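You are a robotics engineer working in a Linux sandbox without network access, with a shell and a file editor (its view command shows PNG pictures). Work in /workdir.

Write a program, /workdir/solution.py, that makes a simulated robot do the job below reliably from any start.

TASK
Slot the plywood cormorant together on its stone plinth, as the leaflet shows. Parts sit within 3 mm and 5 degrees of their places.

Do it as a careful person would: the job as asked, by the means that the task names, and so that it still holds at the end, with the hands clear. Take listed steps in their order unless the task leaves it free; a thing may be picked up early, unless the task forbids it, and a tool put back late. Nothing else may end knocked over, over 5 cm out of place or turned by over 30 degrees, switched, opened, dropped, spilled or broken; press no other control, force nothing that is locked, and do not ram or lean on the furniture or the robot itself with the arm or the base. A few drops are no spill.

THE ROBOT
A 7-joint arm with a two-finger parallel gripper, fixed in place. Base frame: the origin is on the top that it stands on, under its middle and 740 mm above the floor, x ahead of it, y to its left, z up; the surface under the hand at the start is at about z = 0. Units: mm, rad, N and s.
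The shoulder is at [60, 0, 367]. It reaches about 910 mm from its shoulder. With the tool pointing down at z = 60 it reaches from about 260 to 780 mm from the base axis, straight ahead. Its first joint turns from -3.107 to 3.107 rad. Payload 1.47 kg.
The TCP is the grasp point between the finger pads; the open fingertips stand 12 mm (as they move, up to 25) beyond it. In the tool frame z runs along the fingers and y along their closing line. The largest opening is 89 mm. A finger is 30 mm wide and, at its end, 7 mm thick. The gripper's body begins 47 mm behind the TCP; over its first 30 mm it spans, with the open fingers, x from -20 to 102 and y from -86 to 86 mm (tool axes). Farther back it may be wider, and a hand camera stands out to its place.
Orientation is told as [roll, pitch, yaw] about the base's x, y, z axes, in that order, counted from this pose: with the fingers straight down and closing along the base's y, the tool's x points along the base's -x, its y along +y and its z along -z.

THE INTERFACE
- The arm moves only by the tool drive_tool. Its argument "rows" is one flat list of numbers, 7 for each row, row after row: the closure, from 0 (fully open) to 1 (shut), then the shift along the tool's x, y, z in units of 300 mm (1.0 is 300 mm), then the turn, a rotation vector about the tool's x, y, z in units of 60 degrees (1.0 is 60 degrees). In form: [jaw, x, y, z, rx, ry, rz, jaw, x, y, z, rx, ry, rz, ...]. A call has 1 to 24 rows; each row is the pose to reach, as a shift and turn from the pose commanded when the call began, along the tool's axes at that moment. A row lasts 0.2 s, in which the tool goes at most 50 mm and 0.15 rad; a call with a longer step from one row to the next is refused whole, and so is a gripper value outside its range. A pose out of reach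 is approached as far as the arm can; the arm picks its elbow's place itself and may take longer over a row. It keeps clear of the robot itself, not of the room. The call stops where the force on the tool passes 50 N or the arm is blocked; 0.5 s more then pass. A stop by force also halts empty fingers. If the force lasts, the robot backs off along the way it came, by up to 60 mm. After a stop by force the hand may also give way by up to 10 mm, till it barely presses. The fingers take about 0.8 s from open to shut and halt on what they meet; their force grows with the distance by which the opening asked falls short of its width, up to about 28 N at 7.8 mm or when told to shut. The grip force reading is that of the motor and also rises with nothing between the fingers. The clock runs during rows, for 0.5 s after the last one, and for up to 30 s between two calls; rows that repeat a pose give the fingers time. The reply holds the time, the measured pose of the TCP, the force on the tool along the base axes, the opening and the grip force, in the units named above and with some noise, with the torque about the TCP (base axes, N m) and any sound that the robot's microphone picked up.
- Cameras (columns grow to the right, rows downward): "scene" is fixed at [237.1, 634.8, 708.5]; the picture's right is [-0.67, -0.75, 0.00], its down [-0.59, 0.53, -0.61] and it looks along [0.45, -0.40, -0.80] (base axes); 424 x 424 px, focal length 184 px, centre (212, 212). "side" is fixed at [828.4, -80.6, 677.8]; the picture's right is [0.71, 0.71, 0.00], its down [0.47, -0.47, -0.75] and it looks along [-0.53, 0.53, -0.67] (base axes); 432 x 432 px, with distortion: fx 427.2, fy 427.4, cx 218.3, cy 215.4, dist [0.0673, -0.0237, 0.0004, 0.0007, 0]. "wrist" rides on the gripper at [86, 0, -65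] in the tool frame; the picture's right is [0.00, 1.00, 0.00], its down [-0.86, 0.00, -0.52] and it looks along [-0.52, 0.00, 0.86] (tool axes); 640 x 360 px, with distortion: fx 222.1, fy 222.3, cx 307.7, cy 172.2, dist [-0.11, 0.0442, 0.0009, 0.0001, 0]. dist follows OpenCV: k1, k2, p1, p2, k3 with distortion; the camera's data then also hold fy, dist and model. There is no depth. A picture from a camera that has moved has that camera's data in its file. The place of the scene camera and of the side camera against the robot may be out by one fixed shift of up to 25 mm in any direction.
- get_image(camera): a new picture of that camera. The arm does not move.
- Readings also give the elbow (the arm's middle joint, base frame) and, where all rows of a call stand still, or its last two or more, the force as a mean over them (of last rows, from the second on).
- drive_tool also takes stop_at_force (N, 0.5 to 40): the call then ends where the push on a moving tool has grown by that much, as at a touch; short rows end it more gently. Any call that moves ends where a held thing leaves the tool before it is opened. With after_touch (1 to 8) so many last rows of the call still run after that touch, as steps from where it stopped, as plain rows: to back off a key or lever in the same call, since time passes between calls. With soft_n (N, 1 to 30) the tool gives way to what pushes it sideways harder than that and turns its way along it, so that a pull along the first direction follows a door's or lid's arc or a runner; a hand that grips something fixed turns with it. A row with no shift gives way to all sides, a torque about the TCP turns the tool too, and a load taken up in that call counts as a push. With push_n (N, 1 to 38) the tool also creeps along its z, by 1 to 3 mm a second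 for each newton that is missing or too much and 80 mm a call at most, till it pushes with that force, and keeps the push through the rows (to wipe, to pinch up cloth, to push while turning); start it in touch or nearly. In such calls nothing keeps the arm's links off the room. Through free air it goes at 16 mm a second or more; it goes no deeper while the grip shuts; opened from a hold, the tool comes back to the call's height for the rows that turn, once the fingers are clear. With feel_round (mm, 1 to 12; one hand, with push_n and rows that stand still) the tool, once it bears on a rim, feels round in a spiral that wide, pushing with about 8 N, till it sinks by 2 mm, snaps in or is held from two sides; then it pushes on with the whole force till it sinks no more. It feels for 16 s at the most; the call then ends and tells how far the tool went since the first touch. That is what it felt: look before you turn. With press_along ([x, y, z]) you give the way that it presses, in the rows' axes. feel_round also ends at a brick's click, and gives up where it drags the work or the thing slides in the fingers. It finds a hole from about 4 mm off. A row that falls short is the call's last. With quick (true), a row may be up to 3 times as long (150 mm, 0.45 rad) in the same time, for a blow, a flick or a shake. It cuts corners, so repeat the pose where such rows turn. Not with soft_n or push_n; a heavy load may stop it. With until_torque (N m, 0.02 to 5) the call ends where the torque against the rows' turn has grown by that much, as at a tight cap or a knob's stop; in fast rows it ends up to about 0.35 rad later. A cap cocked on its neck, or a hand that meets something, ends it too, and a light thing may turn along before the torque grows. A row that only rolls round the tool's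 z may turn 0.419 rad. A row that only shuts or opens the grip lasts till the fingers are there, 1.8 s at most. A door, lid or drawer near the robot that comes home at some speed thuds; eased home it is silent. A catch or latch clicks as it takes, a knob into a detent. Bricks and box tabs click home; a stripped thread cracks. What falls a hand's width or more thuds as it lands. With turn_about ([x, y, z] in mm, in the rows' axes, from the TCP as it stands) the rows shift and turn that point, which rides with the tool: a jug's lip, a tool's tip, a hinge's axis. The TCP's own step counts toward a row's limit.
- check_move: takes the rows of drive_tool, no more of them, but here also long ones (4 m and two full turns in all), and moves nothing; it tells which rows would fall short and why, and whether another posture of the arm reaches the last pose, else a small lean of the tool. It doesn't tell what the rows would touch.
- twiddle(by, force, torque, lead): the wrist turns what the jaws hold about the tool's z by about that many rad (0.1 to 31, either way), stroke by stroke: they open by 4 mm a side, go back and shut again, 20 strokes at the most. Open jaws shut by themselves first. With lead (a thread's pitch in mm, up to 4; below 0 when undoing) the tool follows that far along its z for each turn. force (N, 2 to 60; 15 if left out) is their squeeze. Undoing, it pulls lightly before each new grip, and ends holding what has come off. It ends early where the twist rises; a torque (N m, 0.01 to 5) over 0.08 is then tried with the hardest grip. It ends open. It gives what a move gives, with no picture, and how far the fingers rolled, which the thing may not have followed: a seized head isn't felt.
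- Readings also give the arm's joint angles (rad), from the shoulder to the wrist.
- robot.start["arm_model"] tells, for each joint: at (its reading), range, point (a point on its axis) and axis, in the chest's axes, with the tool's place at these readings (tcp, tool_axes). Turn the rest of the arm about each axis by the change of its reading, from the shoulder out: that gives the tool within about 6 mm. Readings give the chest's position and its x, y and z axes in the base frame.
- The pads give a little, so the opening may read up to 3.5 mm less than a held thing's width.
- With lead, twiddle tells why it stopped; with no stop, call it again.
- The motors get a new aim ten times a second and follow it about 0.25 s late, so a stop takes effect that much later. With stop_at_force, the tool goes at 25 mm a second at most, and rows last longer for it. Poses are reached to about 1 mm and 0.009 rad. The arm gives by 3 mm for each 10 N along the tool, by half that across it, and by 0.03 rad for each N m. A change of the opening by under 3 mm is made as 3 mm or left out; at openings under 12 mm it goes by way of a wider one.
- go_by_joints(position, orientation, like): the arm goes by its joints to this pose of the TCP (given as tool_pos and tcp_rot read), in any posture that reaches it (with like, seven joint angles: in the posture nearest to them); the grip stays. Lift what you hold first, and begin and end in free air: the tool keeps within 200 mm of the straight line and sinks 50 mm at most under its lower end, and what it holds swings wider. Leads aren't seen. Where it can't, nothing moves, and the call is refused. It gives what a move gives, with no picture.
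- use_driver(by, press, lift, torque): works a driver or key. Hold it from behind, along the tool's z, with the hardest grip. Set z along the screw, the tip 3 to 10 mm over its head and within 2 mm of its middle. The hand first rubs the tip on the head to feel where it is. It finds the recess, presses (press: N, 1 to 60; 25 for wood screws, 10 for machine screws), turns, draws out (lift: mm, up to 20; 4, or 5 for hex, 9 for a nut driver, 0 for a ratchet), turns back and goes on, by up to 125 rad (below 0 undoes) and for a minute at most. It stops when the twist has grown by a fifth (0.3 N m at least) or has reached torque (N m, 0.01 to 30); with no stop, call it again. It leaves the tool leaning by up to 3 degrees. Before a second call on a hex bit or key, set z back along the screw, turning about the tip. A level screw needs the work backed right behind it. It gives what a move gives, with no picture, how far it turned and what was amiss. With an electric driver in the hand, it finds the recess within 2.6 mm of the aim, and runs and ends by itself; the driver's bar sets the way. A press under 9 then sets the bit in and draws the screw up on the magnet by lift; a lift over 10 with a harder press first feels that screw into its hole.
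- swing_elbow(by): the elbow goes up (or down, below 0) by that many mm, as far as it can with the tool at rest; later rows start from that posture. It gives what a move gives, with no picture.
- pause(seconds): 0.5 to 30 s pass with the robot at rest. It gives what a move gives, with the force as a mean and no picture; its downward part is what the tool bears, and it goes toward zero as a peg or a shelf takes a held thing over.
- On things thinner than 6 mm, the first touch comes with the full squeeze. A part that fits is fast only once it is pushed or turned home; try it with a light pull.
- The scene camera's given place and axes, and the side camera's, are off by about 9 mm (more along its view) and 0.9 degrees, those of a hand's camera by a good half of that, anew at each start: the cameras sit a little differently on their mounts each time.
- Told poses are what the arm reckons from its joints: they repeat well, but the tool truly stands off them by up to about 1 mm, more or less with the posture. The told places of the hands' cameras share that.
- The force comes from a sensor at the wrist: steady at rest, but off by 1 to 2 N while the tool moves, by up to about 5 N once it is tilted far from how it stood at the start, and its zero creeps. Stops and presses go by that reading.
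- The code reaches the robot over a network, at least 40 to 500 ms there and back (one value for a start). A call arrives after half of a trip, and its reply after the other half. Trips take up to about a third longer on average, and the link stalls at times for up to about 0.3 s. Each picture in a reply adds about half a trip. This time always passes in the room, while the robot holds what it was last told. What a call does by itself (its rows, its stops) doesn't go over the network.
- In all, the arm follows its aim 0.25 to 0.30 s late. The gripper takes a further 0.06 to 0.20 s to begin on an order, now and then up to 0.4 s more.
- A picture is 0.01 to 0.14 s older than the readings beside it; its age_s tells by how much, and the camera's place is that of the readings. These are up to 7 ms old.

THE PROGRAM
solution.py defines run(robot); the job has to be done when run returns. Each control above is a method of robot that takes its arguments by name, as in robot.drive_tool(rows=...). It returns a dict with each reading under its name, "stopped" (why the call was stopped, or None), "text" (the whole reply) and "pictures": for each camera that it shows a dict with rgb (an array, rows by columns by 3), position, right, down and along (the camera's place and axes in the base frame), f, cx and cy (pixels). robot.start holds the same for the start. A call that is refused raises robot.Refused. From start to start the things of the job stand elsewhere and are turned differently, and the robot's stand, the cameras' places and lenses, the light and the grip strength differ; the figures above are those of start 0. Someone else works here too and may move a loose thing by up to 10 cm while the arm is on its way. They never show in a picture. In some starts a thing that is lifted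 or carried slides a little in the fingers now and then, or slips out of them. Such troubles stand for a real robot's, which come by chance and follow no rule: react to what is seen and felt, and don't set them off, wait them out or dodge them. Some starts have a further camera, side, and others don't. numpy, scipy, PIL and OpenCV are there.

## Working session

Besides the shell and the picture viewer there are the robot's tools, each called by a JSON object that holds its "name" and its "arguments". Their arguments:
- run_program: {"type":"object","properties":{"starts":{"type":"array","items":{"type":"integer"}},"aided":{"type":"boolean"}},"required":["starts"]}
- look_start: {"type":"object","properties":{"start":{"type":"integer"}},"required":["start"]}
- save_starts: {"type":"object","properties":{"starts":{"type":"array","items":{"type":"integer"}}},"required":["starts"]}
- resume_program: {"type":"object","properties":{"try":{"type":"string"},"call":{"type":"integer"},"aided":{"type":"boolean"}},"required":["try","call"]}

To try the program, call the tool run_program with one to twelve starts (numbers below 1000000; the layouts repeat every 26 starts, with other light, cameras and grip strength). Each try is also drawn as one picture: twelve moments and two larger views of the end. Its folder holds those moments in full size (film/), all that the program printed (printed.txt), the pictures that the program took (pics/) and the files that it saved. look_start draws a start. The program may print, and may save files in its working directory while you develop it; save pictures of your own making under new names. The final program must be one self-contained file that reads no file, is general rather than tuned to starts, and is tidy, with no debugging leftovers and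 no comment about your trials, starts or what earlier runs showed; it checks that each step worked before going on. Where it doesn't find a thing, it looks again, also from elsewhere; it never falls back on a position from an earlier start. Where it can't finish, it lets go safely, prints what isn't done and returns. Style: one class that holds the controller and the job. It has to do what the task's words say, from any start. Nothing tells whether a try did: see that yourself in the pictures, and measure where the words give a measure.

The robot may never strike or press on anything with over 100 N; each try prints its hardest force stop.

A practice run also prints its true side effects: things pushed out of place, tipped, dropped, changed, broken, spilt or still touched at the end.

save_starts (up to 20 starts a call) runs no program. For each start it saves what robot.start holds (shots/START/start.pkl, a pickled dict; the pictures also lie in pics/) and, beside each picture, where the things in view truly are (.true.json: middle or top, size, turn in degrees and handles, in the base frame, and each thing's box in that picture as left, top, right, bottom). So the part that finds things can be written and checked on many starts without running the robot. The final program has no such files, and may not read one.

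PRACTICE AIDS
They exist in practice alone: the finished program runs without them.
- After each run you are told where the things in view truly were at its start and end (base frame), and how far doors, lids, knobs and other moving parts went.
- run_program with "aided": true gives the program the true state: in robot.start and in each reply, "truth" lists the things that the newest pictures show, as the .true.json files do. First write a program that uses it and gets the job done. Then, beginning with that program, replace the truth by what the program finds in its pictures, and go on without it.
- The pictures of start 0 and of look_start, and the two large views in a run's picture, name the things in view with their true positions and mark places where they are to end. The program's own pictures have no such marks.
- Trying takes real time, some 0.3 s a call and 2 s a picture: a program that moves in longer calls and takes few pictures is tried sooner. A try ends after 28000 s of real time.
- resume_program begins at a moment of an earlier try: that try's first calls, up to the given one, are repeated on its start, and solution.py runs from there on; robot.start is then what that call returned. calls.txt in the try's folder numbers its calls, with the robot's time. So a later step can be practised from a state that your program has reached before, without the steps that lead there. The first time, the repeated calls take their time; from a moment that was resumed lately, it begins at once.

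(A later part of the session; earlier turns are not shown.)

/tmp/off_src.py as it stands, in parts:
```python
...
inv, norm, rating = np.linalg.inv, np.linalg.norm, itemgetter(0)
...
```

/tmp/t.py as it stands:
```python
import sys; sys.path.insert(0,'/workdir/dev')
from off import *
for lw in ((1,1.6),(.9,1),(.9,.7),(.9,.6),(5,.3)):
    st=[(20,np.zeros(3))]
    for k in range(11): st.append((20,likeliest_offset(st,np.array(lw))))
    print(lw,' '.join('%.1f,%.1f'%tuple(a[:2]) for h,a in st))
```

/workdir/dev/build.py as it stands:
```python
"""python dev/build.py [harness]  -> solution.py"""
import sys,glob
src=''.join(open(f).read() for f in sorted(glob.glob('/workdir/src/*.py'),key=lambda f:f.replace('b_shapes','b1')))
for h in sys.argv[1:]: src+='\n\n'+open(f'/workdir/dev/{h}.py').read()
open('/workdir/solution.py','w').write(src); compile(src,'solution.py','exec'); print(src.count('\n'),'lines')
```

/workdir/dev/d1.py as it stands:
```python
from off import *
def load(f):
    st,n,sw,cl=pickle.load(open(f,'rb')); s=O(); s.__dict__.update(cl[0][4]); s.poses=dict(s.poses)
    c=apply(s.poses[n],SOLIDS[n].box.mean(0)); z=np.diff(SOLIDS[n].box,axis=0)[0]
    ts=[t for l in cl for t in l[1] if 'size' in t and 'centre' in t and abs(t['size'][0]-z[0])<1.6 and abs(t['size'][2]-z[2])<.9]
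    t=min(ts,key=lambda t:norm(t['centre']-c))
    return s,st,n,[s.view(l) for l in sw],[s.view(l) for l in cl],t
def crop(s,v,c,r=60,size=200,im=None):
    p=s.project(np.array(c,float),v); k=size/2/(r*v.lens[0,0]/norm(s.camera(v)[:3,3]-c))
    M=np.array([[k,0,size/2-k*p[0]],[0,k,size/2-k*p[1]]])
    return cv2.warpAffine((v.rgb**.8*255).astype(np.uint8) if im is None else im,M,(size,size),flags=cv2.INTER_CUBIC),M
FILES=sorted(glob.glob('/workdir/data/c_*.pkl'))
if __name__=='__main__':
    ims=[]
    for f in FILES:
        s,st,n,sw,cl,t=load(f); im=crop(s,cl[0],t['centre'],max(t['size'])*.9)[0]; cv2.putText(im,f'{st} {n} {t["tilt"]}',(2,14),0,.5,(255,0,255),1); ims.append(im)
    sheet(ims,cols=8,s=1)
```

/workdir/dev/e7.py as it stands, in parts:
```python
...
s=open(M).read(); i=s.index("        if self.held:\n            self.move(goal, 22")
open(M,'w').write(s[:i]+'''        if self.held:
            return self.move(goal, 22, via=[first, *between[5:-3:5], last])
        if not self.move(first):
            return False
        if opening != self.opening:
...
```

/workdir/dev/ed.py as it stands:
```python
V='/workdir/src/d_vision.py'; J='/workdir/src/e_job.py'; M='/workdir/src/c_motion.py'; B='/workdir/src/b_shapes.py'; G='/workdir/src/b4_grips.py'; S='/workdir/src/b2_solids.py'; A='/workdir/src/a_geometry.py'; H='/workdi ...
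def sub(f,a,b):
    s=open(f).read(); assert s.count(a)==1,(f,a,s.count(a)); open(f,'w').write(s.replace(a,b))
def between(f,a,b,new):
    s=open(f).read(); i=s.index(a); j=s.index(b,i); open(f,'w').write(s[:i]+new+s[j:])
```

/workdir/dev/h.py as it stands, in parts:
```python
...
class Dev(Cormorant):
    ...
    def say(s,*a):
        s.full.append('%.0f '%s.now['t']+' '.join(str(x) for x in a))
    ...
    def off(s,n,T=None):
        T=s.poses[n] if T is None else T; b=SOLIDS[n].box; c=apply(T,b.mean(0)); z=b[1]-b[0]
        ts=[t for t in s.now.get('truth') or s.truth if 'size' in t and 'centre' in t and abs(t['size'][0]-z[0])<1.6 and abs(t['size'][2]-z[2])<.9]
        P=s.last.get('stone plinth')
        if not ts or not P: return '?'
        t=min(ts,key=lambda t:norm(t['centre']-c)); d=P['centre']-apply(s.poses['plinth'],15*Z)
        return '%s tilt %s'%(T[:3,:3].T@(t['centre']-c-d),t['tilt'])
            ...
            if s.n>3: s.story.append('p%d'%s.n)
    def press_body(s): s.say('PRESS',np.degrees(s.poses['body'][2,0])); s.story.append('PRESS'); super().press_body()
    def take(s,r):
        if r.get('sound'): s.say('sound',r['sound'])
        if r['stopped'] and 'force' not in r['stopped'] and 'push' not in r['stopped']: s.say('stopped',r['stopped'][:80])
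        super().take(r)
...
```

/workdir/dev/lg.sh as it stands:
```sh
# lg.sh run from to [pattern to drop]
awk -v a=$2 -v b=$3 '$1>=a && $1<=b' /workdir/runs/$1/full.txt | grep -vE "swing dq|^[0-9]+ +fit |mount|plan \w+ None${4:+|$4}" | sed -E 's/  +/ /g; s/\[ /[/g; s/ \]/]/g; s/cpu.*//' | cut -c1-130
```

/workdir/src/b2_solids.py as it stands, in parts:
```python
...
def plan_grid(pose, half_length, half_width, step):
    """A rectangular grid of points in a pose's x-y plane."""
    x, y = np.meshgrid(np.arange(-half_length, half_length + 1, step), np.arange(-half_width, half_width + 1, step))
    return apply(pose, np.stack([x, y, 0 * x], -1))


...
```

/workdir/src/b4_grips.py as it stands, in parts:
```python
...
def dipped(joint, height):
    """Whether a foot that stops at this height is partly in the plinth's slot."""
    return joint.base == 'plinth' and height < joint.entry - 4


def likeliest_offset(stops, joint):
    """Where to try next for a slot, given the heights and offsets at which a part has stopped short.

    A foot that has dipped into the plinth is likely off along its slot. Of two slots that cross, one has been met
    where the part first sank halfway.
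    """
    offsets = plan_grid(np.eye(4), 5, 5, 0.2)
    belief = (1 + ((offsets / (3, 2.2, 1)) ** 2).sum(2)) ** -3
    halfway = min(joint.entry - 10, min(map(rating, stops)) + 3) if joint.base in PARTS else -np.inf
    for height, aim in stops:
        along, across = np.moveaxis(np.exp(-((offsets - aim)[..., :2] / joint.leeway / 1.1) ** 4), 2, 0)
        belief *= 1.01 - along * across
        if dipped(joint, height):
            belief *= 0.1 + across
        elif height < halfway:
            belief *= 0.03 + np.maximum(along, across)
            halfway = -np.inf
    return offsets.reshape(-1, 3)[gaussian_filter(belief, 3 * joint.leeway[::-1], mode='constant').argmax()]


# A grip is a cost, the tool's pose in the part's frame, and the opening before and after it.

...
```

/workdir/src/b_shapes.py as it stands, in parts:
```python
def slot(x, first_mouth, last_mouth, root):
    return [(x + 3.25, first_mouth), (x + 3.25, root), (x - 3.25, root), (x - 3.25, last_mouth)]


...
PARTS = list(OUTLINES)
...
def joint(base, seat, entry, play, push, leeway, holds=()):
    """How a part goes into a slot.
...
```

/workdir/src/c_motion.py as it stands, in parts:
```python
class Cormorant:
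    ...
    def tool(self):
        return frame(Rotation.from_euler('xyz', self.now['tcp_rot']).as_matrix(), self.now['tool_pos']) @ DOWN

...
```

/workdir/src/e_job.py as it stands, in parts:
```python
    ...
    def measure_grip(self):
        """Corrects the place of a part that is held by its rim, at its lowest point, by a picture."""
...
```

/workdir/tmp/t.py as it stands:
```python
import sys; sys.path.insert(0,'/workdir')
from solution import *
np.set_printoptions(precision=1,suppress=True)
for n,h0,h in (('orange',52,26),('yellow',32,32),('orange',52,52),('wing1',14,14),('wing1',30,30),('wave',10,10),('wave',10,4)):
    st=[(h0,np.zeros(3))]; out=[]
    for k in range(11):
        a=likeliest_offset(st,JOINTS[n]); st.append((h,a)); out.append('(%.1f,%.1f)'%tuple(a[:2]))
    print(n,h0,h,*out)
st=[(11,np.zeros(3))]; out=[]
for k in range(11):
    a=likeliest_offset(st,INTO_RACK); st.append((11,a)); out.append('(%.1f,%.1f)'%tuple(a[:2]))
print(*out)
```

```bash
cd /workdir && cat > dev/e8.py <<'EOF'
from ed import *
between(G,"def likeliest_offset","# A grip is",'''def likeliest_offset(stops, joint):
    """Where to try next for a slot, given the heights and offsets at which a part has stopped short.

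    Of two slots that cross, one has been met where the part first sank halfway, so the other lies on a cross about
    there. A foot that has dipped into the plinth is likely off along its slot.
    """
    halfway = [aim for height, aim in stops if height < min(joint.entry - 10, min(map(rating, stops)) + 3)]
    if halfway and joint.base in PARTS:
        cross = [1.5 * count * step for step in joint.leeway * np.eye(3, 2) @ np.eye(2, 3) for count in (1, -1, 2, -2, 3, -3)]
        return halfway[0] + sorted(cross[:12], key=norm)[len(halfway) - 1]
    offsets = plan_grid(np.eye(4), 5, 5, 0.2)
    belief = (1 + ((offsets / (3, 2.2, 1)) ** 2).sum(2)) ** -3
    for height, aim in stops:
        along, across = np.moveaxis(np.exp(-((offsets - aim)[..., :2] / joint.leeway / 1.1) ** 4), 2, 0)
        belief *= (1.01 - along * across) * (0.1 + across if dipped(joint, height) else 1)
    return offsets.reshape(-1, 3)[gaussian_filter(belief, 3 * joint.leeway[::-1], mode='constant').argmax()]


''')
sub(G,"""        cross = [1.5 * count * step for step in joint.leeway * np.eye(3, 2) @ np.eye(2, 3) for count in (1, -1, 2, -2, 3, -3)]
        return halfway[0] + sorted(cross[:12], key=norm)[len(halfway) - 1]
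""","""        cross = [1.5 * count * step * axis for step, axis in zip(joint.leeway, (X, Y)) for count in (1, -1, 2, -2, 3, -3)]
        return halfway[0] + sorted(cross, key=norm)[len(halfway) - 1]
""")
# harness: log hard stops
sub(H,"""        if r['stopped'] and 'force' not in r['stopped']""","""        if r['stopped'] and norm(r['ft_force'])>20 or '50 N' in (r['stopped'] or ''): s.say('HARD',r['stopped'][:90],r['ft_force'],s.tag); s.story.append('HARD')
        if r['stopped'] and 'force' not in r['stopped']""")
sub(H,"    def press_body(s)","""    def measure_grip(s):
        a=s.off(s.held); super().measure_grip(); s.say('regrip',a,'->',s.off(s.held,s.tool()@inv(s.grip))); s.poses[s.held]=s.tool()@inv(s.grip)
    def press_body(s)""")
EOF
cd dev && python e8.py && cd .. && python dev/build.py && python tmp/t.py && grep -h -oE "stopped in row [0-9]+: .{0,60}" runs/025*/calls.txt 2>/dev/null | sed -E 's/[0-9.]+/N/g' | sort | uniq -c; head -5 runs/025_start4/calls.txt; ls runs/025_start4
```

```text
1458 lines
orange 52 26 (-1.6,0.0) (-0.1,0.0) (-3.1,0.0) (-1.6,2.4) (-1.6,-2.4) (1.4,0.0) (-4.6,0.0) (2.9,0.0) (-6.1,0.0) (-1.6,4.8) (-1.6,-4.8)
yellow 32 32 (1.5,0.0) (-1.5,0.0) (0.0,2.4) (0.0,-2.4) (3.0,0.0) (-3.0,0.0) (4.5,0.0) (-4.5,0.0) (0.0,4.8) (0.0,-4.8) (0.0,7.2)
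orange 52 52 (-1.6,0.0) (1.6,0.0) (0.0,1.8) (0.0,-1.8) (3.0,0.0) (-3.0,0.0) (-1.6,2.0) (1.6,-2.0) (1.6,2.0) (-1.6,-2.0) (4.4,0.0)
wing1 14 14 (0.0,1.0) (0.0,-1.0) (1.4,0.0) (-1.4,0.0) (0.0,2.1) (0.0,-2.1) (2.7,0.0) (-2.7,0.0) (0.0,3.1) (0.0,-3.1) (4.0,0.0)
wing1 30 30 (-1.4,0.0) (1.4,0.0) (0.0,-1.2) (0.0,1.2) (-1.6,-1.2) (1.6,1.2) (1.6,-1.2) (-1.6,1.2) (-2.8,0.0) (2.8,0.0) (0.0,-2.2)
wave 10 10 (0.0,-1.0) (0.0,1.0) (-1.4,0.0) (1.4,0.0) (-1.6,-1.0) (1.6,1.0) (1.6,-1.0) (-1.6,1.0) (0.0,-2.0) (0.0,2.0) (-2.8,0.0)
wave 10 4 (0.0,-1.0) (-1.6,-0.8) (1.6,-0.8) (3.0,-0.8) (-3.0,-0.8) (-0.6,-0.8) (0.8,-0.8) (4.4,-0.8) (-4.4,-0.8) (-2.2,-0.8) (2.2,-0.8)
(0.0,-1.0) (0.0,1.0) (0.0,-1.8) (0.0,1.8) (0.0,0.4) (0.0,-0.6) (0.0,2.6) (0.0,-2.6) (0.0,-3.4) (0.0,3.4) (0.2,1.4)
1 1.6 s drive_tool
2 5.1 s go_by_joints
3 5.2 s get_image
4 10.3 s go_by_joints
5 10.4 s get_image
calls.txt
film
film.png
full.txt
log.pkl
pics
printed.txt
solution.py
```

```bash
cd /workdir/dev && OMP_NUM_THREADS=1 timeout 100 python p1.py 0; cd .. && python dev/build.py h drop
```

```text
11 orange 55 [158. 120.  19.] foot(edge a0 r0 t22>36) OK 2s
11 tail 0 [192.  67.  24.] rack(edge a0 r0 t39>58) OK 2s
11 white 0 [185.  60.  22.] rack(face a60 r1 t56>50) OK 2s
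11 wing2 61 [  9. 103.  26.] rack(edge a74 r0 t52>49) OK 16s
12 body 85 [102.  51.  14.] rack(edge a3 r0 t35>59) OK 4s
12 orange 78 [-174.  -66.   11.] foot(edge a30 r0 t39>49) OK 5s
1586 lines
```

{"name": "run_program", "arguments": {"starts": [1,3,4,6,10,14,16,17,22,23,24,11], "aided": true}}

```text
start 1: the program ran to its end; ended at 405 s after 176 calls; force stops 0; side effects: bird keel is still touched; picture: runs/026_start1/film.png
truly, at the start (base frame, mm): cormorant body section middle [235.0, 265.0, 95.0], turned -180.0 degrees; plywood rib middle [525.0, 490.0, 31.0], turned 180.0 degrees; plywood rib middle [525.0, 415.0, 37.0], turned 180.0 degrees; plywood rib middle [630.0, 415.0, 40.0], turned 180.0 degrees; plywood rib middle [525.0, 340.0, 38.0], turned 180.0 degrees; plywood rib middle [630.0, 490.0, 33.0], turned -180.0 degrees; tail fan middle [630.0, 340.0, 38.0], turned 180.0 degrees; plywood wing middle [98.0, 415.0, 58.0], turned 180.0 degrees; plywood wing middle [88.0, 340.0, 58.0], turned 180.0 degrees; plywood wave middle [90.0, 490.0, 30.0], turned -180.0 degrees; cormorant leaflet middle [392.0, 39.0, 133.0], turned -161.0 degrees; sculpture board middle [330.0, 380.0, 12.0], turned 180.0 degrees; stone plinth middle [330.0, 416.0, 27.0], turned 180.0 degrees
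truly, at the end (base frame, mm): cormorant body section middle [207.0, 234.0, 57.0], turned 160.0 degrees; plywood rib middle [525.0, 490.0, 31.0], turned 180.0 degrees; plywood rib middle [525.0, 415.0, 37.0], turned 180.0 degrees; plywood rib middle [630.0, 415.0, 40.0], turned 180.0 degrees; plywood rib middle [525.0, 340.0, 38.0], turned 180.0 degrees; plywood rib middle [630.0, 490.0, 33.0], turned 180.0 degrees; tail fan middle [630.0, 340.0, 38.0], turned 180.0 degrees; plywood wing middle [98.0, 415.0, 58.0], turned 180.0 degrees; plywood wing middle [88.0, 340.0, 58.0], turned 180.0 degrees; plywood wave middle [330.0, 452.0, 50.0], turned 0.0 degrees; stone plinth middle [330.0, 417.0, 27.0], turned 180.0 degrees; sculpture board middle [330.0, 380.0, 12.0], turned 180.0 degrees; cormorant leaflet middle [392.0, 39.0, 133.0], turned -161.0 degrees
Traceback (most recent call last):
  File "solution.py", line 1564, in run
    try: j.build()
         ~~~~~~~^^
  File "solution.py", line 1585, in build
    s.plans={n:rng.uniform(0,1) for n in (rng.choice(list(RIB_SLOTS)),rng.choice(PARTS))}; super().build()
                                                                                           ~~~~~~~~~~~~~^^
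  File "solution.py", line 1450, in build
    self.attempt(self.step)
    ~~~~~~~~~~~~^^^^^^^^^^^
  File "solution.py", line 1552, in attempt
    try: f(*a)
         ~^^^^
  File "solution.py", line 1557, in step
    super().step()
    ~~~~~~~~~~~~^^
  File "solution.py", line 1434, in step
    self.survey()
    ~~~~~~~~~~~^^
  File "solution.py", line 1495, in survey
    s.tag='survey'; s.say('survey'); super().survey(); s.say('mount',s.mount,'ground %.1f'%s.ground,'missing',[n for n in PARTS if n not in s.poses])
                                     ~~~~~~~~~~~~~~^^
  File "solution.py", line 956, in survey
    views = self.sweep(self.board)
  File "solution.py", line 923, in sweep
    self.rise(self.tool()[2, 3] + 80)
    ~~~~~~~~~^^^^^^^^^^^^^^^^^^^^^^^^
TypeError: 'int' object is not callable
!wave part slipped out of fingers !body part slipped out of fingers edge>board90 edge>rack3 !there is no way to carry body part !there is no way to carry body part !there is no way to carry body part !body part slipped out of fingers
t 398.1 pics 37 real 1069 cpu 253 jams 0

start 3: the program ran to its end; ended at 1747 s after 631 calls; force stops 0; side effects: none; picture: runs/026_start3/film.png
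truly, at the start (base frame, mm): cormorant body section middle [235.0, 265.0, 95.0], turned -180.0 degrees; plywood rib middle [525.0, 490.0, 31.0], turned 180.0 degrees; plywood rib middle [525.0, 415.0, 37.0], turned 180.0 degrees; plywood rib middle [630.0, 415.0, 40.0], turned 180.0 degrees; plywood rib middle [525.0, 340.0, 38.0], turned 180.0 degrees; plywood rib middle [630.0, 490.0, 33.0], turned -180.0 degrees; tail fan middle [630.0, 340.0, 38.0], turned 180.0 degrees; plywood wing middle [98.0, 415.0, 58.0], turned 180.0 degrees; plywood wing middle [88.0, 340.0, 58.0], turned 180.0 degrees; plywood wave middle [90.0, 490.0, 30.0], turned -180.0 degrees; cormorant leaflet middle [372.0, 26.0, 133.0], turned -170.0 degrees; sculpture board middle [330.0, 380.0, 12.0], turned 180.0 degrees
truly, at the end (base frame, mm): cormorant body section middle [326.0, 410.0, 107.0], turned -180.0 degrees; plywood rib middle [525.0, 490.0, 31.0], turned -180.0 degrees; plywood rib middle [525.0, 415.0, 37.0], turned -180.0 degrees; plywood rib middle [630.0, 415.0, 40.0], turned -180.0 degrees; plywood rib middle [331.0, 175.0, 25.0], turned 91.0 degrees; plywood rib middle [284.0, 410.0, 104.0], turned -90.0 degrees; tail fan middle [630.0, 340.0, 38.0], turned -180.0 degrees; plywood wing middle [98.0, 415.0, 58.0], turned -180.0 degrees; plywood wing middle [88.0, 340.0, 58.0], turned -180.0 degrees; plywood wave middle [330.0, 452.0, 50.0], turned 0.0 degrees; stone plinth middle [330.0, 416.0, 27.0], turned -180.0 degrees; sculpture board middle [330.0, 380.0, 12.0], turned -180.0 degrees
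Traceback (most recent call last):
  File "solution.py", line 1564, in run
    try: j.build()
         ~~~~~~~^^
  File "solution.py", line 1585, in build
    s.plans={n:rng.uniform(0,1) for n in (rng.choice(list(RIB_SLOTS)),rng.choice(PARTS))}; super().build()
                                                                                           ~~~~~~~~~~~~~^^
  File "solution.py", line 1452, in build
    self.attempt(self.rise, 330)
    ~~~~~~~~~~~~^^^^^^^^^^^^^^^^
  File "solution.py", line 1552, in attempt
    try: f(*a)
         ~^^^^
TypeError: 'int' object is not callable
!DROP wave wave. !DROP yellow !yellow part is not where it seemed !yellow part is not where it seemed !yellow part is not where it seemed !yellow part is not where it seemed !yellow part is not where it seemed !yellow part is not where it seemed !yellow part is not where it seemed !yellow part is not where it seemed !yellow part is not where it seemed !yellow part is not where it seemed !yellow part is not where it seemed !yellow part is not where it seemed !yellow part is not where it seemed !yellow part is not where it seemed !yellow part is not where it seemed !yellow part is not where it seemed !yellow part is not where it seemed !yellow part is not where it seemed !yellow part is not where it seemed !yellow part is not where it seemed !yellow part is not where it seemed !yellow part is not where it seemed !yellow part was not found
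t 1746.9 pics 196 real 3413 cpu 962 jams 0

start 4: the program ran to its end; ended at 1089 s after 563 calls; force stops 0; side effects: none; picture: runs/026_start4/film.png
truly, at the start (base frame, mm): cormorant body section middle [354.0, -50.0, 95.0], turned 135.0 degrees; plywood rib middle [718.0, -95.0, 31.0], turned 135.0 degrees; plywood rib middle [665.0, -148.0, 37.0], turned 135.0 degrees; plywood rib middle [739.0, -222.0, 40.0], turned 135.0 degrees; plywood rib middle [612.0, -201.0, 38.0], turned 135.0 degrees; plywood rib middle [792.0, -169.0, 33.0], turned 135.0 degrees; tail fan middle [686.0, -275.0, 38.0], turned 135.0 degrees; plywood wing middle [363.0, 154.0, 58.0], turned 135.0 degrees; plywood wing middle [303.0, 108.0, 58.0], turned 135.0 degrees; plywood wave middle [410.0, 212.0, 30.0], turned 135.0 degrees; cormorant leaflet middle [288.0, -262.0, 133.0], turned 136.0 degrees; sculpture board middle [502.0, -35.0, 12.0], turned 135.0 degrees; stone plinth middle [528.0, -9.0, 27.0], turned 135.0 degrees
truly, at the end (base frame, mm): cormorant body section middle [520.0, -10.0, 107.0], turned 135.0 degrees; plywood rib middle [567.0, -57.0, 104.0], turned 46.0 degrees; plywood rib middle [548.0, -38.0, 104.0], turned 45.0 degrees; plywood rib middle [529.0, -19.0, 104.0], turned 45.0 degrees; plywood rib middle [510.0, 0.0, 104.0], turned -135.0 degrees; plywood rib middle [491.0, 19.0, 104.0], turned -135.0 degrees; tail fan middle [588.0, -79.0, 112.0], turned -134.0 degrees; plywood wing middle [523.0, -39.0, 142.0], turned 135.0 degrees; plywood wing middle [549.0, -14.0, 142.0], turned 135.0 degrees; plywood wave middle [553.0, 16.0, 50.0], turned -45.0 degrees; stone plinth middle [528.0, -9.0, 27.0], turned 135.0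 degrees; sculpture board middle [502.0, -35.0, 12.0], turned 135.0 degrees; cormorant leaflet middle [288.0, -262.0, 133.0], turned 136.0 degrees
Traceback (most recent call last):
  File "solution.py", line 1564, in run
    try: j.build()
         ~~~~~~~^^
  File "solution.py", line 1585, in build
    s.plans={n:rng.uniform(0,1) for n in (rng.choice(list(RIB_SLOTS)),rng.choice(PARTS))}; super().build()
                                                                                           ~~~~~~~~~~~~~^^
  File "solution.py", line 1452, in build
    self.attempt(self.rise, 330)
    ~~~~~~~~~~~~^^^^^^^^^^^^^^^^
  File "solution.py", line 1552, in attempt
    try: f(*a)
         ~^^^^
TypeError: 'int' object is not callable
!DROP yellow edge>foot30 !fingers missed yellow part edge>foot30 p6 yellow. !DROP brown edge>board90 !brown part slipped out of fingers edge>foot0 brown.
t 1089.3 pics 109 real 2079 cpu 230 jams 7

start 6: the program ran to its end; ended at 2306 s after 1041 calls; force stops 0; side effects: none; picture: runs/026_start6/film.png
truly, at the start (base frame, mm): cormorant body section middle [265.0, 464.0, 95.0], turned 90.0 degrees; plywood rib middle [490.0, 175.0, 31.0], turned 90.0 degrees; plywood rib middle [415.0, 175.0, 37.0], turned 90.0 degrees; plywood rib middle [415.0, 70.0, 40.0], turned 90.0 degrees; plywood rib middle [340.0, 175.0, 38.0], turned 90.0 degrees; plywood rib middle [490.0, 70.0, 33.0], turned 90.0 degrees; tail fan middle [340.0, 70.0, 38.0], turned 90.0 degrees; plywood wing middle [415.0, 602.0, 58.0], turned 90.0 degrees; plywood wing middle [340.0, 612.0, 58.0], turned 90.0 degrees; plywood wave middle [490.0, 610.0, 30.0], turned 90.0 degrees; stone plinth middle [417.0, 370.0, 27.0], turned 90.0 degrees
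truly, at the end (base frame, mm): cormorant body section middle [408.0, 375.0, 107.0], turned 90.0 degrees; plywood rib middle [407.0, 309.0, 104.0], turned 0.0 degrees; plywood rib middle [407.0, 336.0, 104.0], turned 180.0 degrees; plywood rib middle [407.0, 363.0, 104.0], turned 180.0 degrees; plywood rib middle [407.0, 390.0, 104.0], turned 0.0 degrees; plywood rib middle [408.0, 417.0, 104.0], turned -3.0 degrees; tail fan middle [407.0, 279.0, 112.0], turned 180.0 degrees; plywood wing middle [280.0, 56.0, 19.0], turned 133.0 degrees; plywood wing middle [387.0, 353.0, 141.0], turned 90.0 degrees; plywood wave middle [451.0, 371.0, 50.0], turned 90.0 degrees; sculpture board middle [380.0, 370.0, 12.0], turned 90.0 degrees; stone plinth middle [416.0, 371.0, 27.0], turned 90.0 degrees
CAP ['wing1']
p13 !body part slipped out of fingers !yellow part slipped out of fingers !DROP tail p13 !tail part does not sit in its plac !tail part is not where it seemed t !tail part slipped out of fingers edge>board90 edge>foot0 !fingers met something beside tail  edge>rack70 !fingers met something beside tail  edge>rack70 p11 tail. !DROP wing2 edge>rack5 p13 edge>rack101 face>rack101 !wing2 part slipped out of fingers edge>rack5 !wing2 part slipped out of fingers edge>rack74 !wing2 part slipped out of fingers edge>rack101 !fingers missed wing2 part
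t 2306.4 pics 191 real 4101 cpu 559 jams 50

start 10: the program ran to its end; ended at 815 s after 429 calls; force stops 0; side effects: none; picture: runs/026_start10/film.png
truly, at the start (base frame, mm): cormorant body section middle [215.0, 464.0, 95.0], turned 90.0 degrees; plywood rib middle [440.0, 175.0, 31.0], turned 90.0 degrees; plywood rib middle [365.0, 175.0, 37.0], turned 90.0 degrees; plywood rib middle [365.0, 70.0, 40.0], turned 90.0 degrees; plywood rib middle [290.0, 175.0, 38.0], turned 90.0 degrees; plywood rib middle [440.0, 70.0, 33.0], turned 90.0 degrees; tail fan middle [290.0, 70.0, 38.0], turned 90.0 degrees; plywood wing middle [365.0, 602.0, 58.0], turned 90.0 degrees; plywood wing middle [290.0, 612.0, 58.0], turned 90.0 degrees; plywood wave middle [440.0, 610.0, 30.0], turned 90.0 degrees; cormorant leaflet middle [-2.0, 426.0, 133.0], turned 99.0 degrees
truly, at the end (base frame, mm): cormorant body section middle [360.0, 374.0, 107.0], turned 90.0 degrees; plywood rib middle [360.0, 308.0, 104.0], turned 0.0 degrees; plywood rib middle [360.0, 335.0, 104.0], turned -180.0 degrees; plywood rib middle [360.0, 362.0, 104.0], turned -180.0 degrees; plywood rib middle [360.0, 389.0, 104.0], turned -180.0 degrees; plywood rib middle [360.0, 416.0, 104.0], turned 0.0 degrees; tail fan middle [361.0, 278.0, 112.0], turned -180.0 degrees; plywood wing middle [342.0, 352.0, 142.0], turned 90.0 degrees; plywood wing middle [378.0, 352.0, 142.0], turned 90.0 degrees; plywood wave middle [402.0, 369.0, 50.0], turned -90.0 degrees; stone plinth middle [367.0, 370.0, 27.0], turned 90.0 degrees; sculpture board middle [330.0, 370.0, 12.0], turned 90.0 degrees; cormorant leaflet middle [-2.0, 426.0, 133.0], turned 99.0 degrees
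Traceback (most recent call last):
  File "solution.py", line 1564, in run
    try: j.build()
         ~~~~~~~^^
  File "solution.py", line 1585, in build
    s.plans={n:rng.uniform(0,1) for n in (rng.choice(list(RIB_SLOTS)),rng.choice(PARTS))}; super().build()
                                                                                           ~~~~~~~~~~~~~^^
  File "solution.py", line 1452, in build
    self.attempt(self.rise, 330)
    ~~~~~~~~~~~~^^^^^^^^^^^^^^^^
  File "solution.py", line 1552, in attempt
    try: f(*a)
         ~^^^^
TypeError: 'int' object is not callable
p13 !DROP orange orange. !wing1 part does not sit in its pla
t 814.8 pics 79 real 1661 cpu 120 jams 12

start 14: the program ran to its end; ended at 1464 s after 667 calls; force stops 0; side effects: none; picture: runs/026_start14/film.png
truly, at the start (base frame, mm): cormorant body section middle [285.0, 215.0, 95.0], turned -180.0 degrees; plywood rib middle [575.0, 440.0, 31.0], turned 180.0 degrees; plywood rib middle [575.0, 365.0, 37.0], turned 180.0 degrees; plywood rib middle [680.0, 365.0, 40.0], turned 180.0 degrees; plywood rib middle [575.0, 290.0, 38.0], turned 180.0 degrees; plywood rib middle [680.0, 440.0, 33.0], turned -180.0 degrees; tail fan middle [680.0, 290.0, 38.0], turned 180.0 degrees; plywood wing middle [148.0, 365.0, 58.0], turned 180.0 degrees; plywood wing middle [138.0, 290.0, 58.0], turned 180.0 degrees; plywood wave middle [140.0, 440.0, 30.0], turned -180.0 degrees; cormorant leaflet middle [427.0, -6.0, 133.0], turned -164.0 degrees; sculpture board middle [380.0, 330.0, 12.0], turned 180.0 degrees; stone plinth middle [380.0, 366.0, 27.0], turned 180.0 degrees
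truly, at the end (base frame, mm): cormorant body section middle [376.0, 360.0, 107.0], turned 180.0 degrees; plywood rib middle [442.0, 360.0, 104.0], turned 90.0 degrees; plywood rib middle [415.0, 360.0, 104.0], turned 88.0 degrees; plywood rib middle [388.0, 360.0, 104.0], turned 88.0 degrees; plywood rib middle [361.0, 360.0, 104.0], turned 88.0 degrees; plywood rib middle [334.0, 360.0, 104.0], turned 93.0 degrees; tail fan middle [472.0, 360.0, 112.0], turned 90.0 degrees; plywood wing middle [399.0, 378.0, 142.0], turned -180.0 degrees; plywood wing middle [397.0, 342.0, 142.0], turned -180.0 degrees; plywood wave middle [380.0, 402.0, 50.0], turned 180.0 degrees; stone plinth middle [380.0, 367.0, 27.0], turned 180.0 degrees; sculpture board middle [380.0, 330.0, 12.0], turned 180.0 degrees; cormorant leaflet middle [427.0, -6.0, 133.0], turned -164.0 degrees
Traceback (most recent call last):
  File "solution.py", line 1564, in run
    try: j.build()
         ~~~~~~~^^
  File "solution.py", line 1585, in build
    s.plans={n:rng.uniform(0,1) for n in (rng.choice(list(RIB_SLOTS)),rng.choice(PARTS))}; super().build()
                                                                                           ~~~~~~~~~~~~~^^
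  File "solution.py", line 1452, in build
    self.attempt(self.rise, 330)
    ~~~~~~~~~~~~^^^^^^^^^^^^^^^^
  File "solution.py", line 1552, in attempt
    try: f(*a)
         ~^^^^
TypeError: 'int' object is not callable
!DROP white edge>board90 edge>foot0 white. !DROP red edge>board90 edge>foot30 !red part slipped out of fingers edge>foot0 red.
t 1463.5 pics 117 real 2742 cpu 384 jams 8

start 16: the program ran to its end; ended at 1349 s after 584 calls; force stops 0; side effects: none; picture: runs/026_start16/film.png
truly, at the start (base frame, mm): cormorant body section middle [315.0, 464.0, 95.0], turned 90.0 degrees; plywood rib middle [540.0, 175.0, 31.0], turned 90.0 degrees; plywood rib middle [465.0, 175.0, 37.0], turned 90.0 degrees; plywood rib middle [465.0, 70.0, 40.0], turned 90.0 degrees; plywood rib middle [390.0, 175.0, 38.0], turned 90.0 degrees; plywood rib middle [540.0, 70.0, 33.0], turned 90.0 degrees; tail fan middle [390.0, 70.0, 38.0], turned 90.0 degrees; plywood wing middle [465.0, 602.0, 58.0], turned 90.0 degrees; plywood wing middle [390.0, 612.0, 58.0], turned 90.0 degrees; plywood wave middle [540.0, 610.0, 30.0], turned 90.0 degrees; cormorant leaflet middle [136.0, 360.0, 133.0], turned 88.0 degrees; etching press drive gear middle [-122.0, 750.0, 70.0], turned to 0.0 degrees (shut 0.0, open 360.0)
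truly, at the end (base frame, mm): cormorant body section middle [460.0, 375.0, 107.0], turned 90.0 degrees; plywood rib middle [460.0, 308.0, 104.0], turned 0.0 degrees; plywood rib middle [460.0, 335.0, 104.0], turned -179.0 degrees; plywood rib middle [460.0, 362.0, 104.0], turned 1.0 degrees; plywood rib middle [460.0, 389.0, 104.0], turned -179.0 degrees; plywood rib middle [460.0, 416.0, 104.0], turned -1.0 degrees; tail fan middle [460.0, 278.0, 112.0], turned 0.0 degrees; plywood wing middle [442.0, 352.0, 142.0], turned 90.0 degrees; plywood wing middle [478.0, 353.0, 142.0], turned 90.0 degrees; plywood wave middle [502.0, 370.0, 50.0], turned 90.0 degrees; stone plinth middle [467.0, 370.0, 27.0], turned 90.0 degrees; sculpture board middle [430.0, 370.0, 12.0], turned 90.0 degrees; cormorant leaflet middle [136.0, 360.0, 133.0], turned 88.0 degrees
truly, parts that move: etching press drive gear turns from 0 (shut) to 360 (open) degrees: 0 at the start, 0 to 0 on the way, 0 at the end
Traceback (most recent call last):
  File "solution.py", line 1564, in run
    try: j.build()
         ~~~~~~~^^
  File "solution.py", line 1585, in build
    s.plans={n:rng.uniform(0,1) for n in (rng.choice(list(RIB_SLOTS)),rng.choice(PARTS))}; super().build()
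                                                                                           ~~~~~~~~~~~~~^^
  File "solution.py", line 1452, in build
    self.attempt(self.rise, 330)
    ~~~~~~~~~~~~^^^^^^^^^^^^^^^^
  File "solution.py", line 1552, in attempt
    try: f(*a)
         ~^^^^
TypeError: 'int' object is not callable
!wave part slipped out of fingers !yellow part slipped out of fingers !DROP brown edge>board90 edge>foot0 !brown part slipped out of fingers edge>foot0 !fingers missed brown part edge>board90 edge>foot30 brown. !DROP tail tail.
t 1348.5 pics 125 real 2385 cpu 277 jams 2

start 17: the program ran to its end; ended at 2388 s after 1138 calls; force stops 0; side effects: none; picture: runs/026_start17/film.png
truly, at the start (base frame, mm): cormorant body section middle [235.0, 265.0, 95.0], turned -180.0 degrees; plywood rib middle [525.0, 490.0, 31.0], turned 180.0 degrees; plywood rib middle [525.0, 415.0, 37.0], turned 180.0 degrees; plywood rib middle [630.0, 415.0, 40.0], turned 180.0 degrees; plywood rib middle [525.0, 340.0, 38.0], turned 180.0 degrees; plywood rib middle [630.0, 490.0, 33.0], turned -180.0 degrees; tail fan middle [630.0, 340.0, 38.0], turned 180.0 degrees; plywood wing middle [98.0, 415.0, 58.0], turned 180.0 degrees; plywood wing middle [88.0, 340.0, 58.0], turned 180.0 degrees; plywood wave middle [90.0, 490.0, 30.0], turned -180.0 degrees; sculpture board middle [330.0, 380.0, 12.0], turned 180.0 degrees; stone plinth middle [330.0, 416.0, 27.0], turned 180.0 degrees; cormorant leaflet middle [634.0, -97.0, 133.0], turned 150.0 degrees
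truly, at the end (base frame, mm): cormorant body section middle [326.0, 409.0, 107.0], turned 180.0 degrees; plywood rib middle [393.0, 409.0, 104.0], turned -90.0 degrees; plywood rib middle [365.0, 409.0, 104.0], turned -92.0 degrees; plywood rib middle [338.0, 409.0, 104.0], turned -92.0 degrees; plywood rib middle [311.0, 409.0, 104.0], turned -92.0 degrees; plywood rib middle [285.0, 409.0, 104.0], turned 88.0 degrees; tail fan middle [423.0, 409.0, 112.0], turned 90.0 degrees; plywood wing middle [348.0, 390.0, 142.0], turned -180.0 degrees; plywood wing middle [99.0, 296.0, 21.0], turned -179.0 degrees; plywood wave middle [330.0, 452.0, 50.0], turned 0.0 degrees; sculpture board middle [330.0, 380.0, 12.0], turned 180.0 degrees; stone plinth middle [330.0, 417.0, 27.0], turned 180.0 degrees
CAP ['wing1']
p12 !white part slipped out of fingers face>board167 edge>board90 edge>foot0 !white part slipped out of fingers edge>foot0 !DROP orange edge>foot0 !orange part slipped out of fingers edge>foot30 orange. !DROP brown edge>board90 !fingers missed brown part edge>board90 !fingers missed brown part edge>foot0 brown. !wing2 part slipped out of fingers edge>rack74 !wing2 part slipped out of fingers edge>rack74 !fingers met something beside wing2 edge>rack74 !fingers met something beside wing2 edge>rack74 !fingers met something beside wing2 edge>board90 !wing2 part slipped out of fingers edge>rack74 !wing2 part slipped out of fingers
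t 2388.4 pics 183 real 4125 cpu 833 jams 12

start 22: the program ran to its end; ended at 998 s after 333 calls; force stops 0; side effects: none; picture: runs/026_start22/film.png
truly, at the start (base frame, mm): cormorant body section middle [354.0, -50.0, 95.0], turned 135.0 degrees; plywood rib middle [718.0, -95.0, 31.0], turned 135.0 degrees; plywood rib middle [665.0, -148.0, 37.0], turned 135.0 degrees; plywood rib middle [739.0, -222.0, 40.0], turned 135.0 degrees; plywood rib middle [612.0, -201.0, 38.0], turned 135.0 degrees; plywood rib middle [792.0, -169.0, 33.0], turned 135.0 degrees; tail fan middle [686.0, -275.0, 38.0], turned 135.0 degrees; plywood wing middle [363.0, 154.0, 58.0], turned 135.0 degrees; plywood wing middle [303.0, 108.0, 58.0], turned 135.0 degrees; plywood wave middle [410.0, 212.0, 30.0], turned 135.0 degrees; cormorant leaflet middle [299.0, -227.0, 133.0], turned 134.0 degrees; stone plinth middle [528.0, -9.0, 27.0], turned 135.0 degrees; sculpture board middle [502.0, -35.0, 12.0], turned 135.0 degrees
truly, at the end (base frame, mm): cormorant body section middle [354.0, -50.0, 95.0], turned 135.0 degrees; plywood rib middle [718.0, -95.0, 31.0], turned 135.0 degrees; plywood rib middle [665.0, -148.0, 37.0], turned 135.0 degrees; plywood rib middle [739.0, -222.0, 40.0], turned 135.0 degrees; plywood rib middle [612.0, -201.0, 38.0], turned 135.0 degrees; plywood rib middle [792.0, -169.0, 33.0], turned 135.0 degrees; tail fan middle [686.0, -275.0, 38.0], turned 135.0 degrees; plywood wing middle [363.0, 154.0, 58.0], turned 135.0 degrees; plywood wing middle [303.0, 108.0, 58.0], turned 135.0 degrees; plywood wave middle [438.0, 240.0, 15.0], turned 137.0 degrees; stone plinth middle [528.0, -9.0, 27.0], turned 135.0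 degrees
Not done: wave, body, white, yellow, orange, red, brown, tail, wing1, wing2.
!wave part slipped out of fingers !wave part cannot be taken from whe !wave part cannot be taken from whe !wave part cannot be taken from whe !wave part cannot be taken from whe !wave part cannot be taken from whe !wave part cannot be taken from whe !wave part cannot be taken from whe !wave part cannot be taken from whe !wave part cannot be taken from whe !wave part cannot be taken from whe !wave part cannot be taken from whe !wave part cannot be taken from whe !wave part cannot be taken from whe !wave part cannot be taken from whe !wave part cannot be taken from whe !wave part cannot be taken from whe !wave part cannot be taken from whe !wave part cannot be taken from whe !wave part cannot be taken from whe !wave part cannot be taken from whe !wave part cannot be taken from whe !wave part cannot be taken from whe !wave part cannot be taken from whe
t 997.6 pics 155 real 2129 cpu 479 jams 0

start 23: the program ran to its end; ended at 2374 s after 1026 calls; force stops 1, the hardest at 50 N; side effects: none; picture: runs/026_start23/film.png
truly, at the start (base frame, mm): cormorant body section middle [235.0, 265.0, 95.0], turned -180.0 degrees; plywood rib middle [525.0, 490.0, 31.0], turned 180.0 degrees; plywood rib middle [525.0, 415.0, 37.0], turned 180.0 degrees; plywood rib middle [630.0, 415.0, 40.0], turned 180.0 degrees; plywood rib middle [525.0, 340.0, 38.0], turned 180.0 degrees; plywood rib middle [630.0, 490.0, 33.0], turned -180.0 degrees; tail fan middle [630.0, 340.0, 38.0], turned 180.0 degrees; plywood wing middle [98.0, 415.0, 58.0], turned 180.0 degrees; plywood wing middle [88.0, 340.0, 58.0], turned 180.0 degrees; plywood wave middle [90.0, 490.0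, 30.0], turned -180.0 degrees; stone plinth middle [330.0, 416.0, 27.0], turned 180.0 degrees; sculpture board middle [330.0, 380.0, 12.0], turned 180.0 degrees
truly, at the end (base frame, mm): cormorant body section middle [326.0, 410.0, 107.0], turned -180.0 degrees; plywood rib middle [525.0, 490.0, 31.0], turned 180.0 degrees; plywood rib middle [525.0, 415.0, 37.0], turned 180.0 degrees; plywood rib middle [-23.0, 406.0, 15.0], turned -99.0 degrees; plywood rib middle [311.0, 410.0, 104.0], turned -90.0 degrees; plywood rib middle [284.0, 410.0, 104.0], turned -90.0 degrees; tail fan middle [630.0, 340.0, 38.0], turned 180.0 degrees; plywood wing middle [98.0, 410.0, 58.0], turned 180.0 degrees; plywood wing middle [88.0, 340.0, 58.0], turned 180.0 degrees; plywood wave middle [330.0, 452.0, 50.0], turned 180.0 degrees; stone plinth middle [330.0, 416.0, 27.0], turned 180.0 degrees; sculpture board middle [330.0, 380.0, 12.0], turned 180.0 degrees
CAP ['yellow']
!body part slipped out of fingers edge>rack3 p8 !yellow part slipped out of fingers edge>board90 edge>foot30 !yellow part is not where it seemed edge>rack60 p13 edge>foot30 !yellow part slipped out of fingers edge>foot0 !fingers missed yellow part edge>foot0 !fingers missed yellow part edge>foot0 !yellow part slipped out of fingers edge>foot0 !fingers missed yellow part edge>foot30 !yellow part slipped out of fingers edge>foot0 !fingers missed yellow part edge>foot30 !yellow part slipped out of fingers edge>rack60 p4 !yellow part slipped out of fingers edge>board90 edge>foot30 HARD !fingers missed yellow part edge>foot30 edge>board168 REFUSED !yellow part slipped out of fingers edge>board90 edge>foot30 !DROP orange edge>board90
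t 2373.7 pics 197 real 4175 cpu 960 jams 23

start 24: the program ran to its end; ended at 2356 s after 1093 calls; force stops 0; side effects: none; picture: runs/026_start24/film.png
truly, at the start (base frame, mm): cormorant body section middle [354.0, -50.0, 95.0], turned 135.0 degrees; plywood rib middle [718.0, -95.0, 31.0], turned 135.0 degrees; plywood rib middle [665.0, -148.0, 37.0], turned 135.0 degrees; plywood rib middle [739.0, -222.0, 40.0], turned 135.0 degrees; plywood rib middle [612.0, -201.0, 38.0], turned 135.0 degrees; plywood rib middle [792.0, -169.0, 33.0], turned 135.0 degrees; tail fan middle [686.0, -275.0, 38.0], turned 135.0 degrees; plywood wing middle [363.0, 154.0, 58.0], turned 135.0 degrees; plywood wing middle [303.0, 108.0, 58.0], turned 135.0 degrees; plywood wave middle [410.0, 212.0, 30.0], turned 135.0 degrees; stone plinth middle [528.0, -9.0, 27.0], turned 135.0 degrees; sculpture board middle [502.0, -35.0, 12.0], turned 135.0 degrees; cormorant leaflet middle [296.0, -272.0, 133.0], turned 139.0 degrees
truly, at the end (base frame, mm): cormorant body section middle [519.0, -11.0, 107.0], turned 135.0 degrees; plywood rib middle [315.0, 265.0, 15.0], turned 79.0 degrees; plywood rib middle [547.0, -39.0, 104.0], turned 45.0 degrees; plywood rib middle [528.0, -20.0, 104.0], turned -135.0 degrees; plywood rib middle [509.0, -1.0, 104.0], turned 45.0 degrees; plywood rib middle [490.0, 18.0, 104.0], turned -135.0 degrees; tail fan middle [686.0, -276.0, 38.0], turned 135.0 degrees; plywood wing middle [363.0, 153.0, 58.0], turned 135.0 degrees; plywood wing middle [302.0, 107.0, 58.0], turned 135.0 degrees; plywood wave middle [552.0, 15.0, 50.0], turned 135.0 degrees; stone plinth middle [527.0, -10.0, 27.0], turned 135.0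 degrees; sculpture board middle [502.0, -35.0, 12.0], turned 135.0 degrees
CAP ['red']
!wave part slipped out of fingers edge>rack90 !wave part slipped out of fingers edge>rack90 p13 edge>rack90 p13 !wave part slipped out of fingers edge>rack90 p13 edge>rack90 !fingers missed wave part edge>rack90 !wave part slipped out of fingers edge>rack90 p11 edge>rack90 !wave part slipped out of fingers edge>rack90 p13 p11 !wave part slipped out of fingers !DROP yellow yellow. !red part slipped out of fingers edge>board90 edge>foot0 !DROP brown edge>board90 edge>foot0 !fingers missed brown part
t 2356.3 pics 199 real 4153 cpu 694 jams 71

start 11: the program ran to its end; ended at 816 s after 436 calls; force stops 0; side effects: none; picture: runs/026_start11/film.png
truly, at the start (base frame, mm): cormorant body section middle [285.0, 215.0, 95.0], turned -180.0 degrees; plywood rib middle [575.0, 440.0, 31.0], turned 180.0 degrees; plywood rib middle [575.0, 365.0, 37.0], turned 180.0 degrees; plywood rib middle [680.0, 365.0, 40.0], turned 180.0 degrees; plywood rib middle [575.0, 290.0, 38.0], turned 180.0 degrees; plywood rib middle [680.0, 440.0, 33.0], turned -180.0 degrees; tail fan middle [680.0, 290.0, 38.0], turned 180.0 degrees; plywood wing middle [148.0, 365.0, 58.0], turned 180.0 degrees; plywood wing middle [138.0, 290.0, 58.0], turned 180.0 degrees; plywood wave middle [140.0, 440.0, 30.0], turned -180.0 degrees; stone plinth middle [380.0, 366.0, 27.0], turned 180.0 degrees; sculpture board middle [380.0, 330.0, 12.0], turned 180.0 degrees
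truly, at the end (base frame, mm): cormorant body section middle [375.0, 360.0, 107.0], turned -180.0 degrees; plywood rib middle [442.0, 360.0, 104.0], turned -90.0 degrees; plywood rib middle [415.0, 360.0, 104.0], turned 91.0 degrees; plywood rib middle [388.0, 360.0, 104.0], turned 91.0 degrees; plywood rib middle [361.0, 360.0, 104.0], turned 91.0 degrees; plywood rib middle [334.0, 360.0, 104.0], turned 90.0 degrees; tail fan middle [472.0, 360.0, 112.0], turned -90.0 degrees; plywood wing middle [398.0, 378.0, 142.0], turned -180.0 degrees; plywood wing middle [398.0, 342.0, 142.0], turned -180.0 degrees; plywood wave middle [380.0, 402.0, 50.0], turned 0.0 degrees; stone plinth middle [380.0, 367.0, 27.0], turned -180.0 degrees; sculpture board middle [380.0, 330.0, 12.0], turned 180.0 degrees; cormorant leaflet middle [429.0, -11.0, 133.0], turned -165.0 degrees
Traceback (most recent call last):
  File "solution.py", line 1564, in run
    try: j.build()
         ~~~~~~~^^
  File "solution.py", line 1585, in build
    s.plans={n:rng.uniform(0,1) for n in (rng.choice(list(RIB_SLOTS)),rng.choice(PARTS))}; super().build()
                                                                                           ~~~~~~~~~~~~~^^
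  File "solution.py", line 1452, in build
    self.attempt(self.rise, 330)
    ~~~~~~~~~~~~^^^^^^^^^^^^^^^^
  File "solution.py", line 1552, in attempt
    try: f(*a)
         ~^^^^
TypeError: 'int' object is not callable
p5 !DROP white white. !DROP wing1 wing1.
t 815.5 pics 80 real 1570 cpu 123 jams 4
```

```bash
cd /workdir && sed -i 's/s\.rise/s.rose/g' dev/h.py && bash dev/lg.sh 026_start22 60 260 barred | head -20; echo; bash dev/lg.sh 026_start1 100 400 barred | uniq -f1 | head -50; cat dev/p2.py
```

```text
72 located wave [-0.3 0.1 0.] tilt 0 est tilt 0 lean 0 [240. -108.3 13.4]
72 plan wave rise 0.0 [-0. 0. 44.7 0. -0. 0.] 
88 picked wave 6.1 [-0.1 0.2 -0.4] tilt 1
88 stopped stopped in row 8: the held thing left the tool; the commanded pose is now the me
91 SETBACK the wave part slipped out of the fingers
94 survey
140 located wave [-0.2 -1. 0.7] tilt 90 est tilt 90 lean 90 [240. -143. 4.]
140 SETBACK the wave part cannot be taken from where it is
183 located wave [-0.3 -0.9 0.8] tilt 90 est tilt 90 lean 90 [240.1 -142.9 3.9]
183 SETBACK the wave part cannot be taken from where it is
220 located wave [-0.1 -1. 0.7] tilt 90 est tilt 90 lean 90 [239.9 -143. 4.]
220 SETBACK the wave part cannot be taken from where it is
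256 located wave [-0.2 -1.2 0.8] tilt 90 est tilt 90 lean 90 [240. -142.9 4.2]
256 SETBACK the wave part cannot be taken from where it is

109 SETBACK the wave part slipped out of the fingers
112 survey
150 INSPECT wave True [0. 0.5 0.] tilt 0
156 located body [-0.1 1. -0.2] tilt 0 est tilt 0 lean 0 [-100. -116.5 75.7]
156 plan body rise 0.0 [5. 0. 102.7 0. -0. 0.] 
171 picked body 6.0 [-2.8 1.1 -26.2] tilt 5
171 stopped stopped in row 16: the held thing left the tool; the commanded pose is now the m
174 SETBACK the body part slipped out of the fingers
178 survey
233 located body [-0.9 0.7 1.1] tilt 106 est tilt 106 lean 72 [-5.1 -52.7 26.9]
233 plan body rise 0.0 [28.2 -23.1 77.6 87.2 24.3 25.8] 
233 TRANSFER body edge>board90 tilts 27 32 open 63 exit [0. 0. 45.]
284 picked body 51.6 [-1.2 0.5 0.4] tilt 106
301 peck 0.7 rise 0.0 at [-0.1 -1.2] [-1. 0.7 0.9] tilt 91 
330 located body [-1.6 0.4 0.8] tilt 75 est tilt 75 lean 74 [-325.5 126.2 12.6]
330 plan body rise 1.1 [71.2 -23.6 124.9 22. -41. 90.] 
330 TRANSFER body edge>rack3 tilts 34 41 open 32 exit [0. 0. 45.]
377 picked body 20.4 [-2.7 1.2 -0.2] tilt 75
386 STOP None [0.0, 0.0, -0.5] [58.8 32.3 106.4 1.5 -4. 1.1] [0.721, 0.745, 0.871, 1.651, 2.738, -1.653, -3.056]
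386 SETBACK there is no way to carry the body part
387 STOP None [0.4, 0.1, -0.7] [-9. -1.8 -13.1 0.1 0.2 -0.] [0.719, 0.74, 0.876, 1.649, 2.744, -1.662, -3.053]
387 plan body rise 0.8 [71.2 -23.4 125.2 22. -41. 90.] 
387 no route [162.6 302. 293.2] [176.8 288.5 164.9]
387 SETBACK there is no way to carry the body part
387 plan body rise 0.0 [71.2 -23.4 125.2 22. -41. 90.] 
387 no route [162.6 302. 293.2] [7.9 459.4 186.]
387 SETBACK there is no way to carry the body part
387 stopped stopped in row 24: the held thing left the tool; the commanded pose is now the m
396 SETBACK the body part slipped out of the fingers
398 STOP None [0.2, -0.1, -0.2] [-0.2 0.4 -20.4 0. 0. -0.] [0.766, 0.796, 0.841, 1.587, 2.723, -1.656, -3.06]
398 survey
398 no route [164.4 316.4 278.] [151.1 281.5 271.2]
398 no route [164.4 316.4 278.] [241.5 281.5 271.2]
398 no route [164.4 316.4 278.] [500.4 319.4 271.2]
398 no route [164.4 316.4 278.] [416.1 319.4 271.2]
398 no route [164.4 316.4 278.] [500.3 449.9 271.2]
398 no route [164.4 316.4 278.] [416.1 449.9 271.2]
398 no route [164.4 316.4 278.] [169.7 465.8 271.2]
398 no route [164.4 316.4 278.] [250.8 465.8 271.2]
from p1 import *
def state(run,n):
    L=pickle.load(open(f'/workdir/runs/{run}/log.pkl','rb')); l=[l for l in L if l[0]=='loc_'+n][0]
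    st=int(run.split('start')[1]); s=P(SimpleNamespace(start=pickle.load(open(f'/workdir/shots/{st}/start.pkl','rb')))); s.__dict__.update(l[4]); s.now=l[2]; s.acts=[]; s.calls=0; s.headroom=0
    s.racks.setdefault('wave',s.poses['wave'] if 'wave' not in s.built else s.racks.get('wave'))
    s.racks={k:v for k,v in s.racks.items() if v is not None}
    return s
if __name__=='__main__':
  for run in sys.argv[1].split(','):
    for n in sys.argv[2].split(','):
        s=state(run,n)
        for sg,yaw in ((90,20),(-90,110),(90,200)):
            s.poses[n]=s.random.choice(s.free_seats(n,[turn(X,sg)])); s.acts=[]; t=time.process_time()
            for k in range(4):
                w=s.plan(n,top_grips(n),[s.seat(n)@q for q in flips(n)],JOINTS[n])
                if w: s.acts.append('OK'); break
                try: s.rescue(n)
                except RuntimeError as e: s.acts.append('NONE'); break
            print(run[4:],n,*s.acts,'%.0fs'%(time.process_time()-t),flush=True)
```

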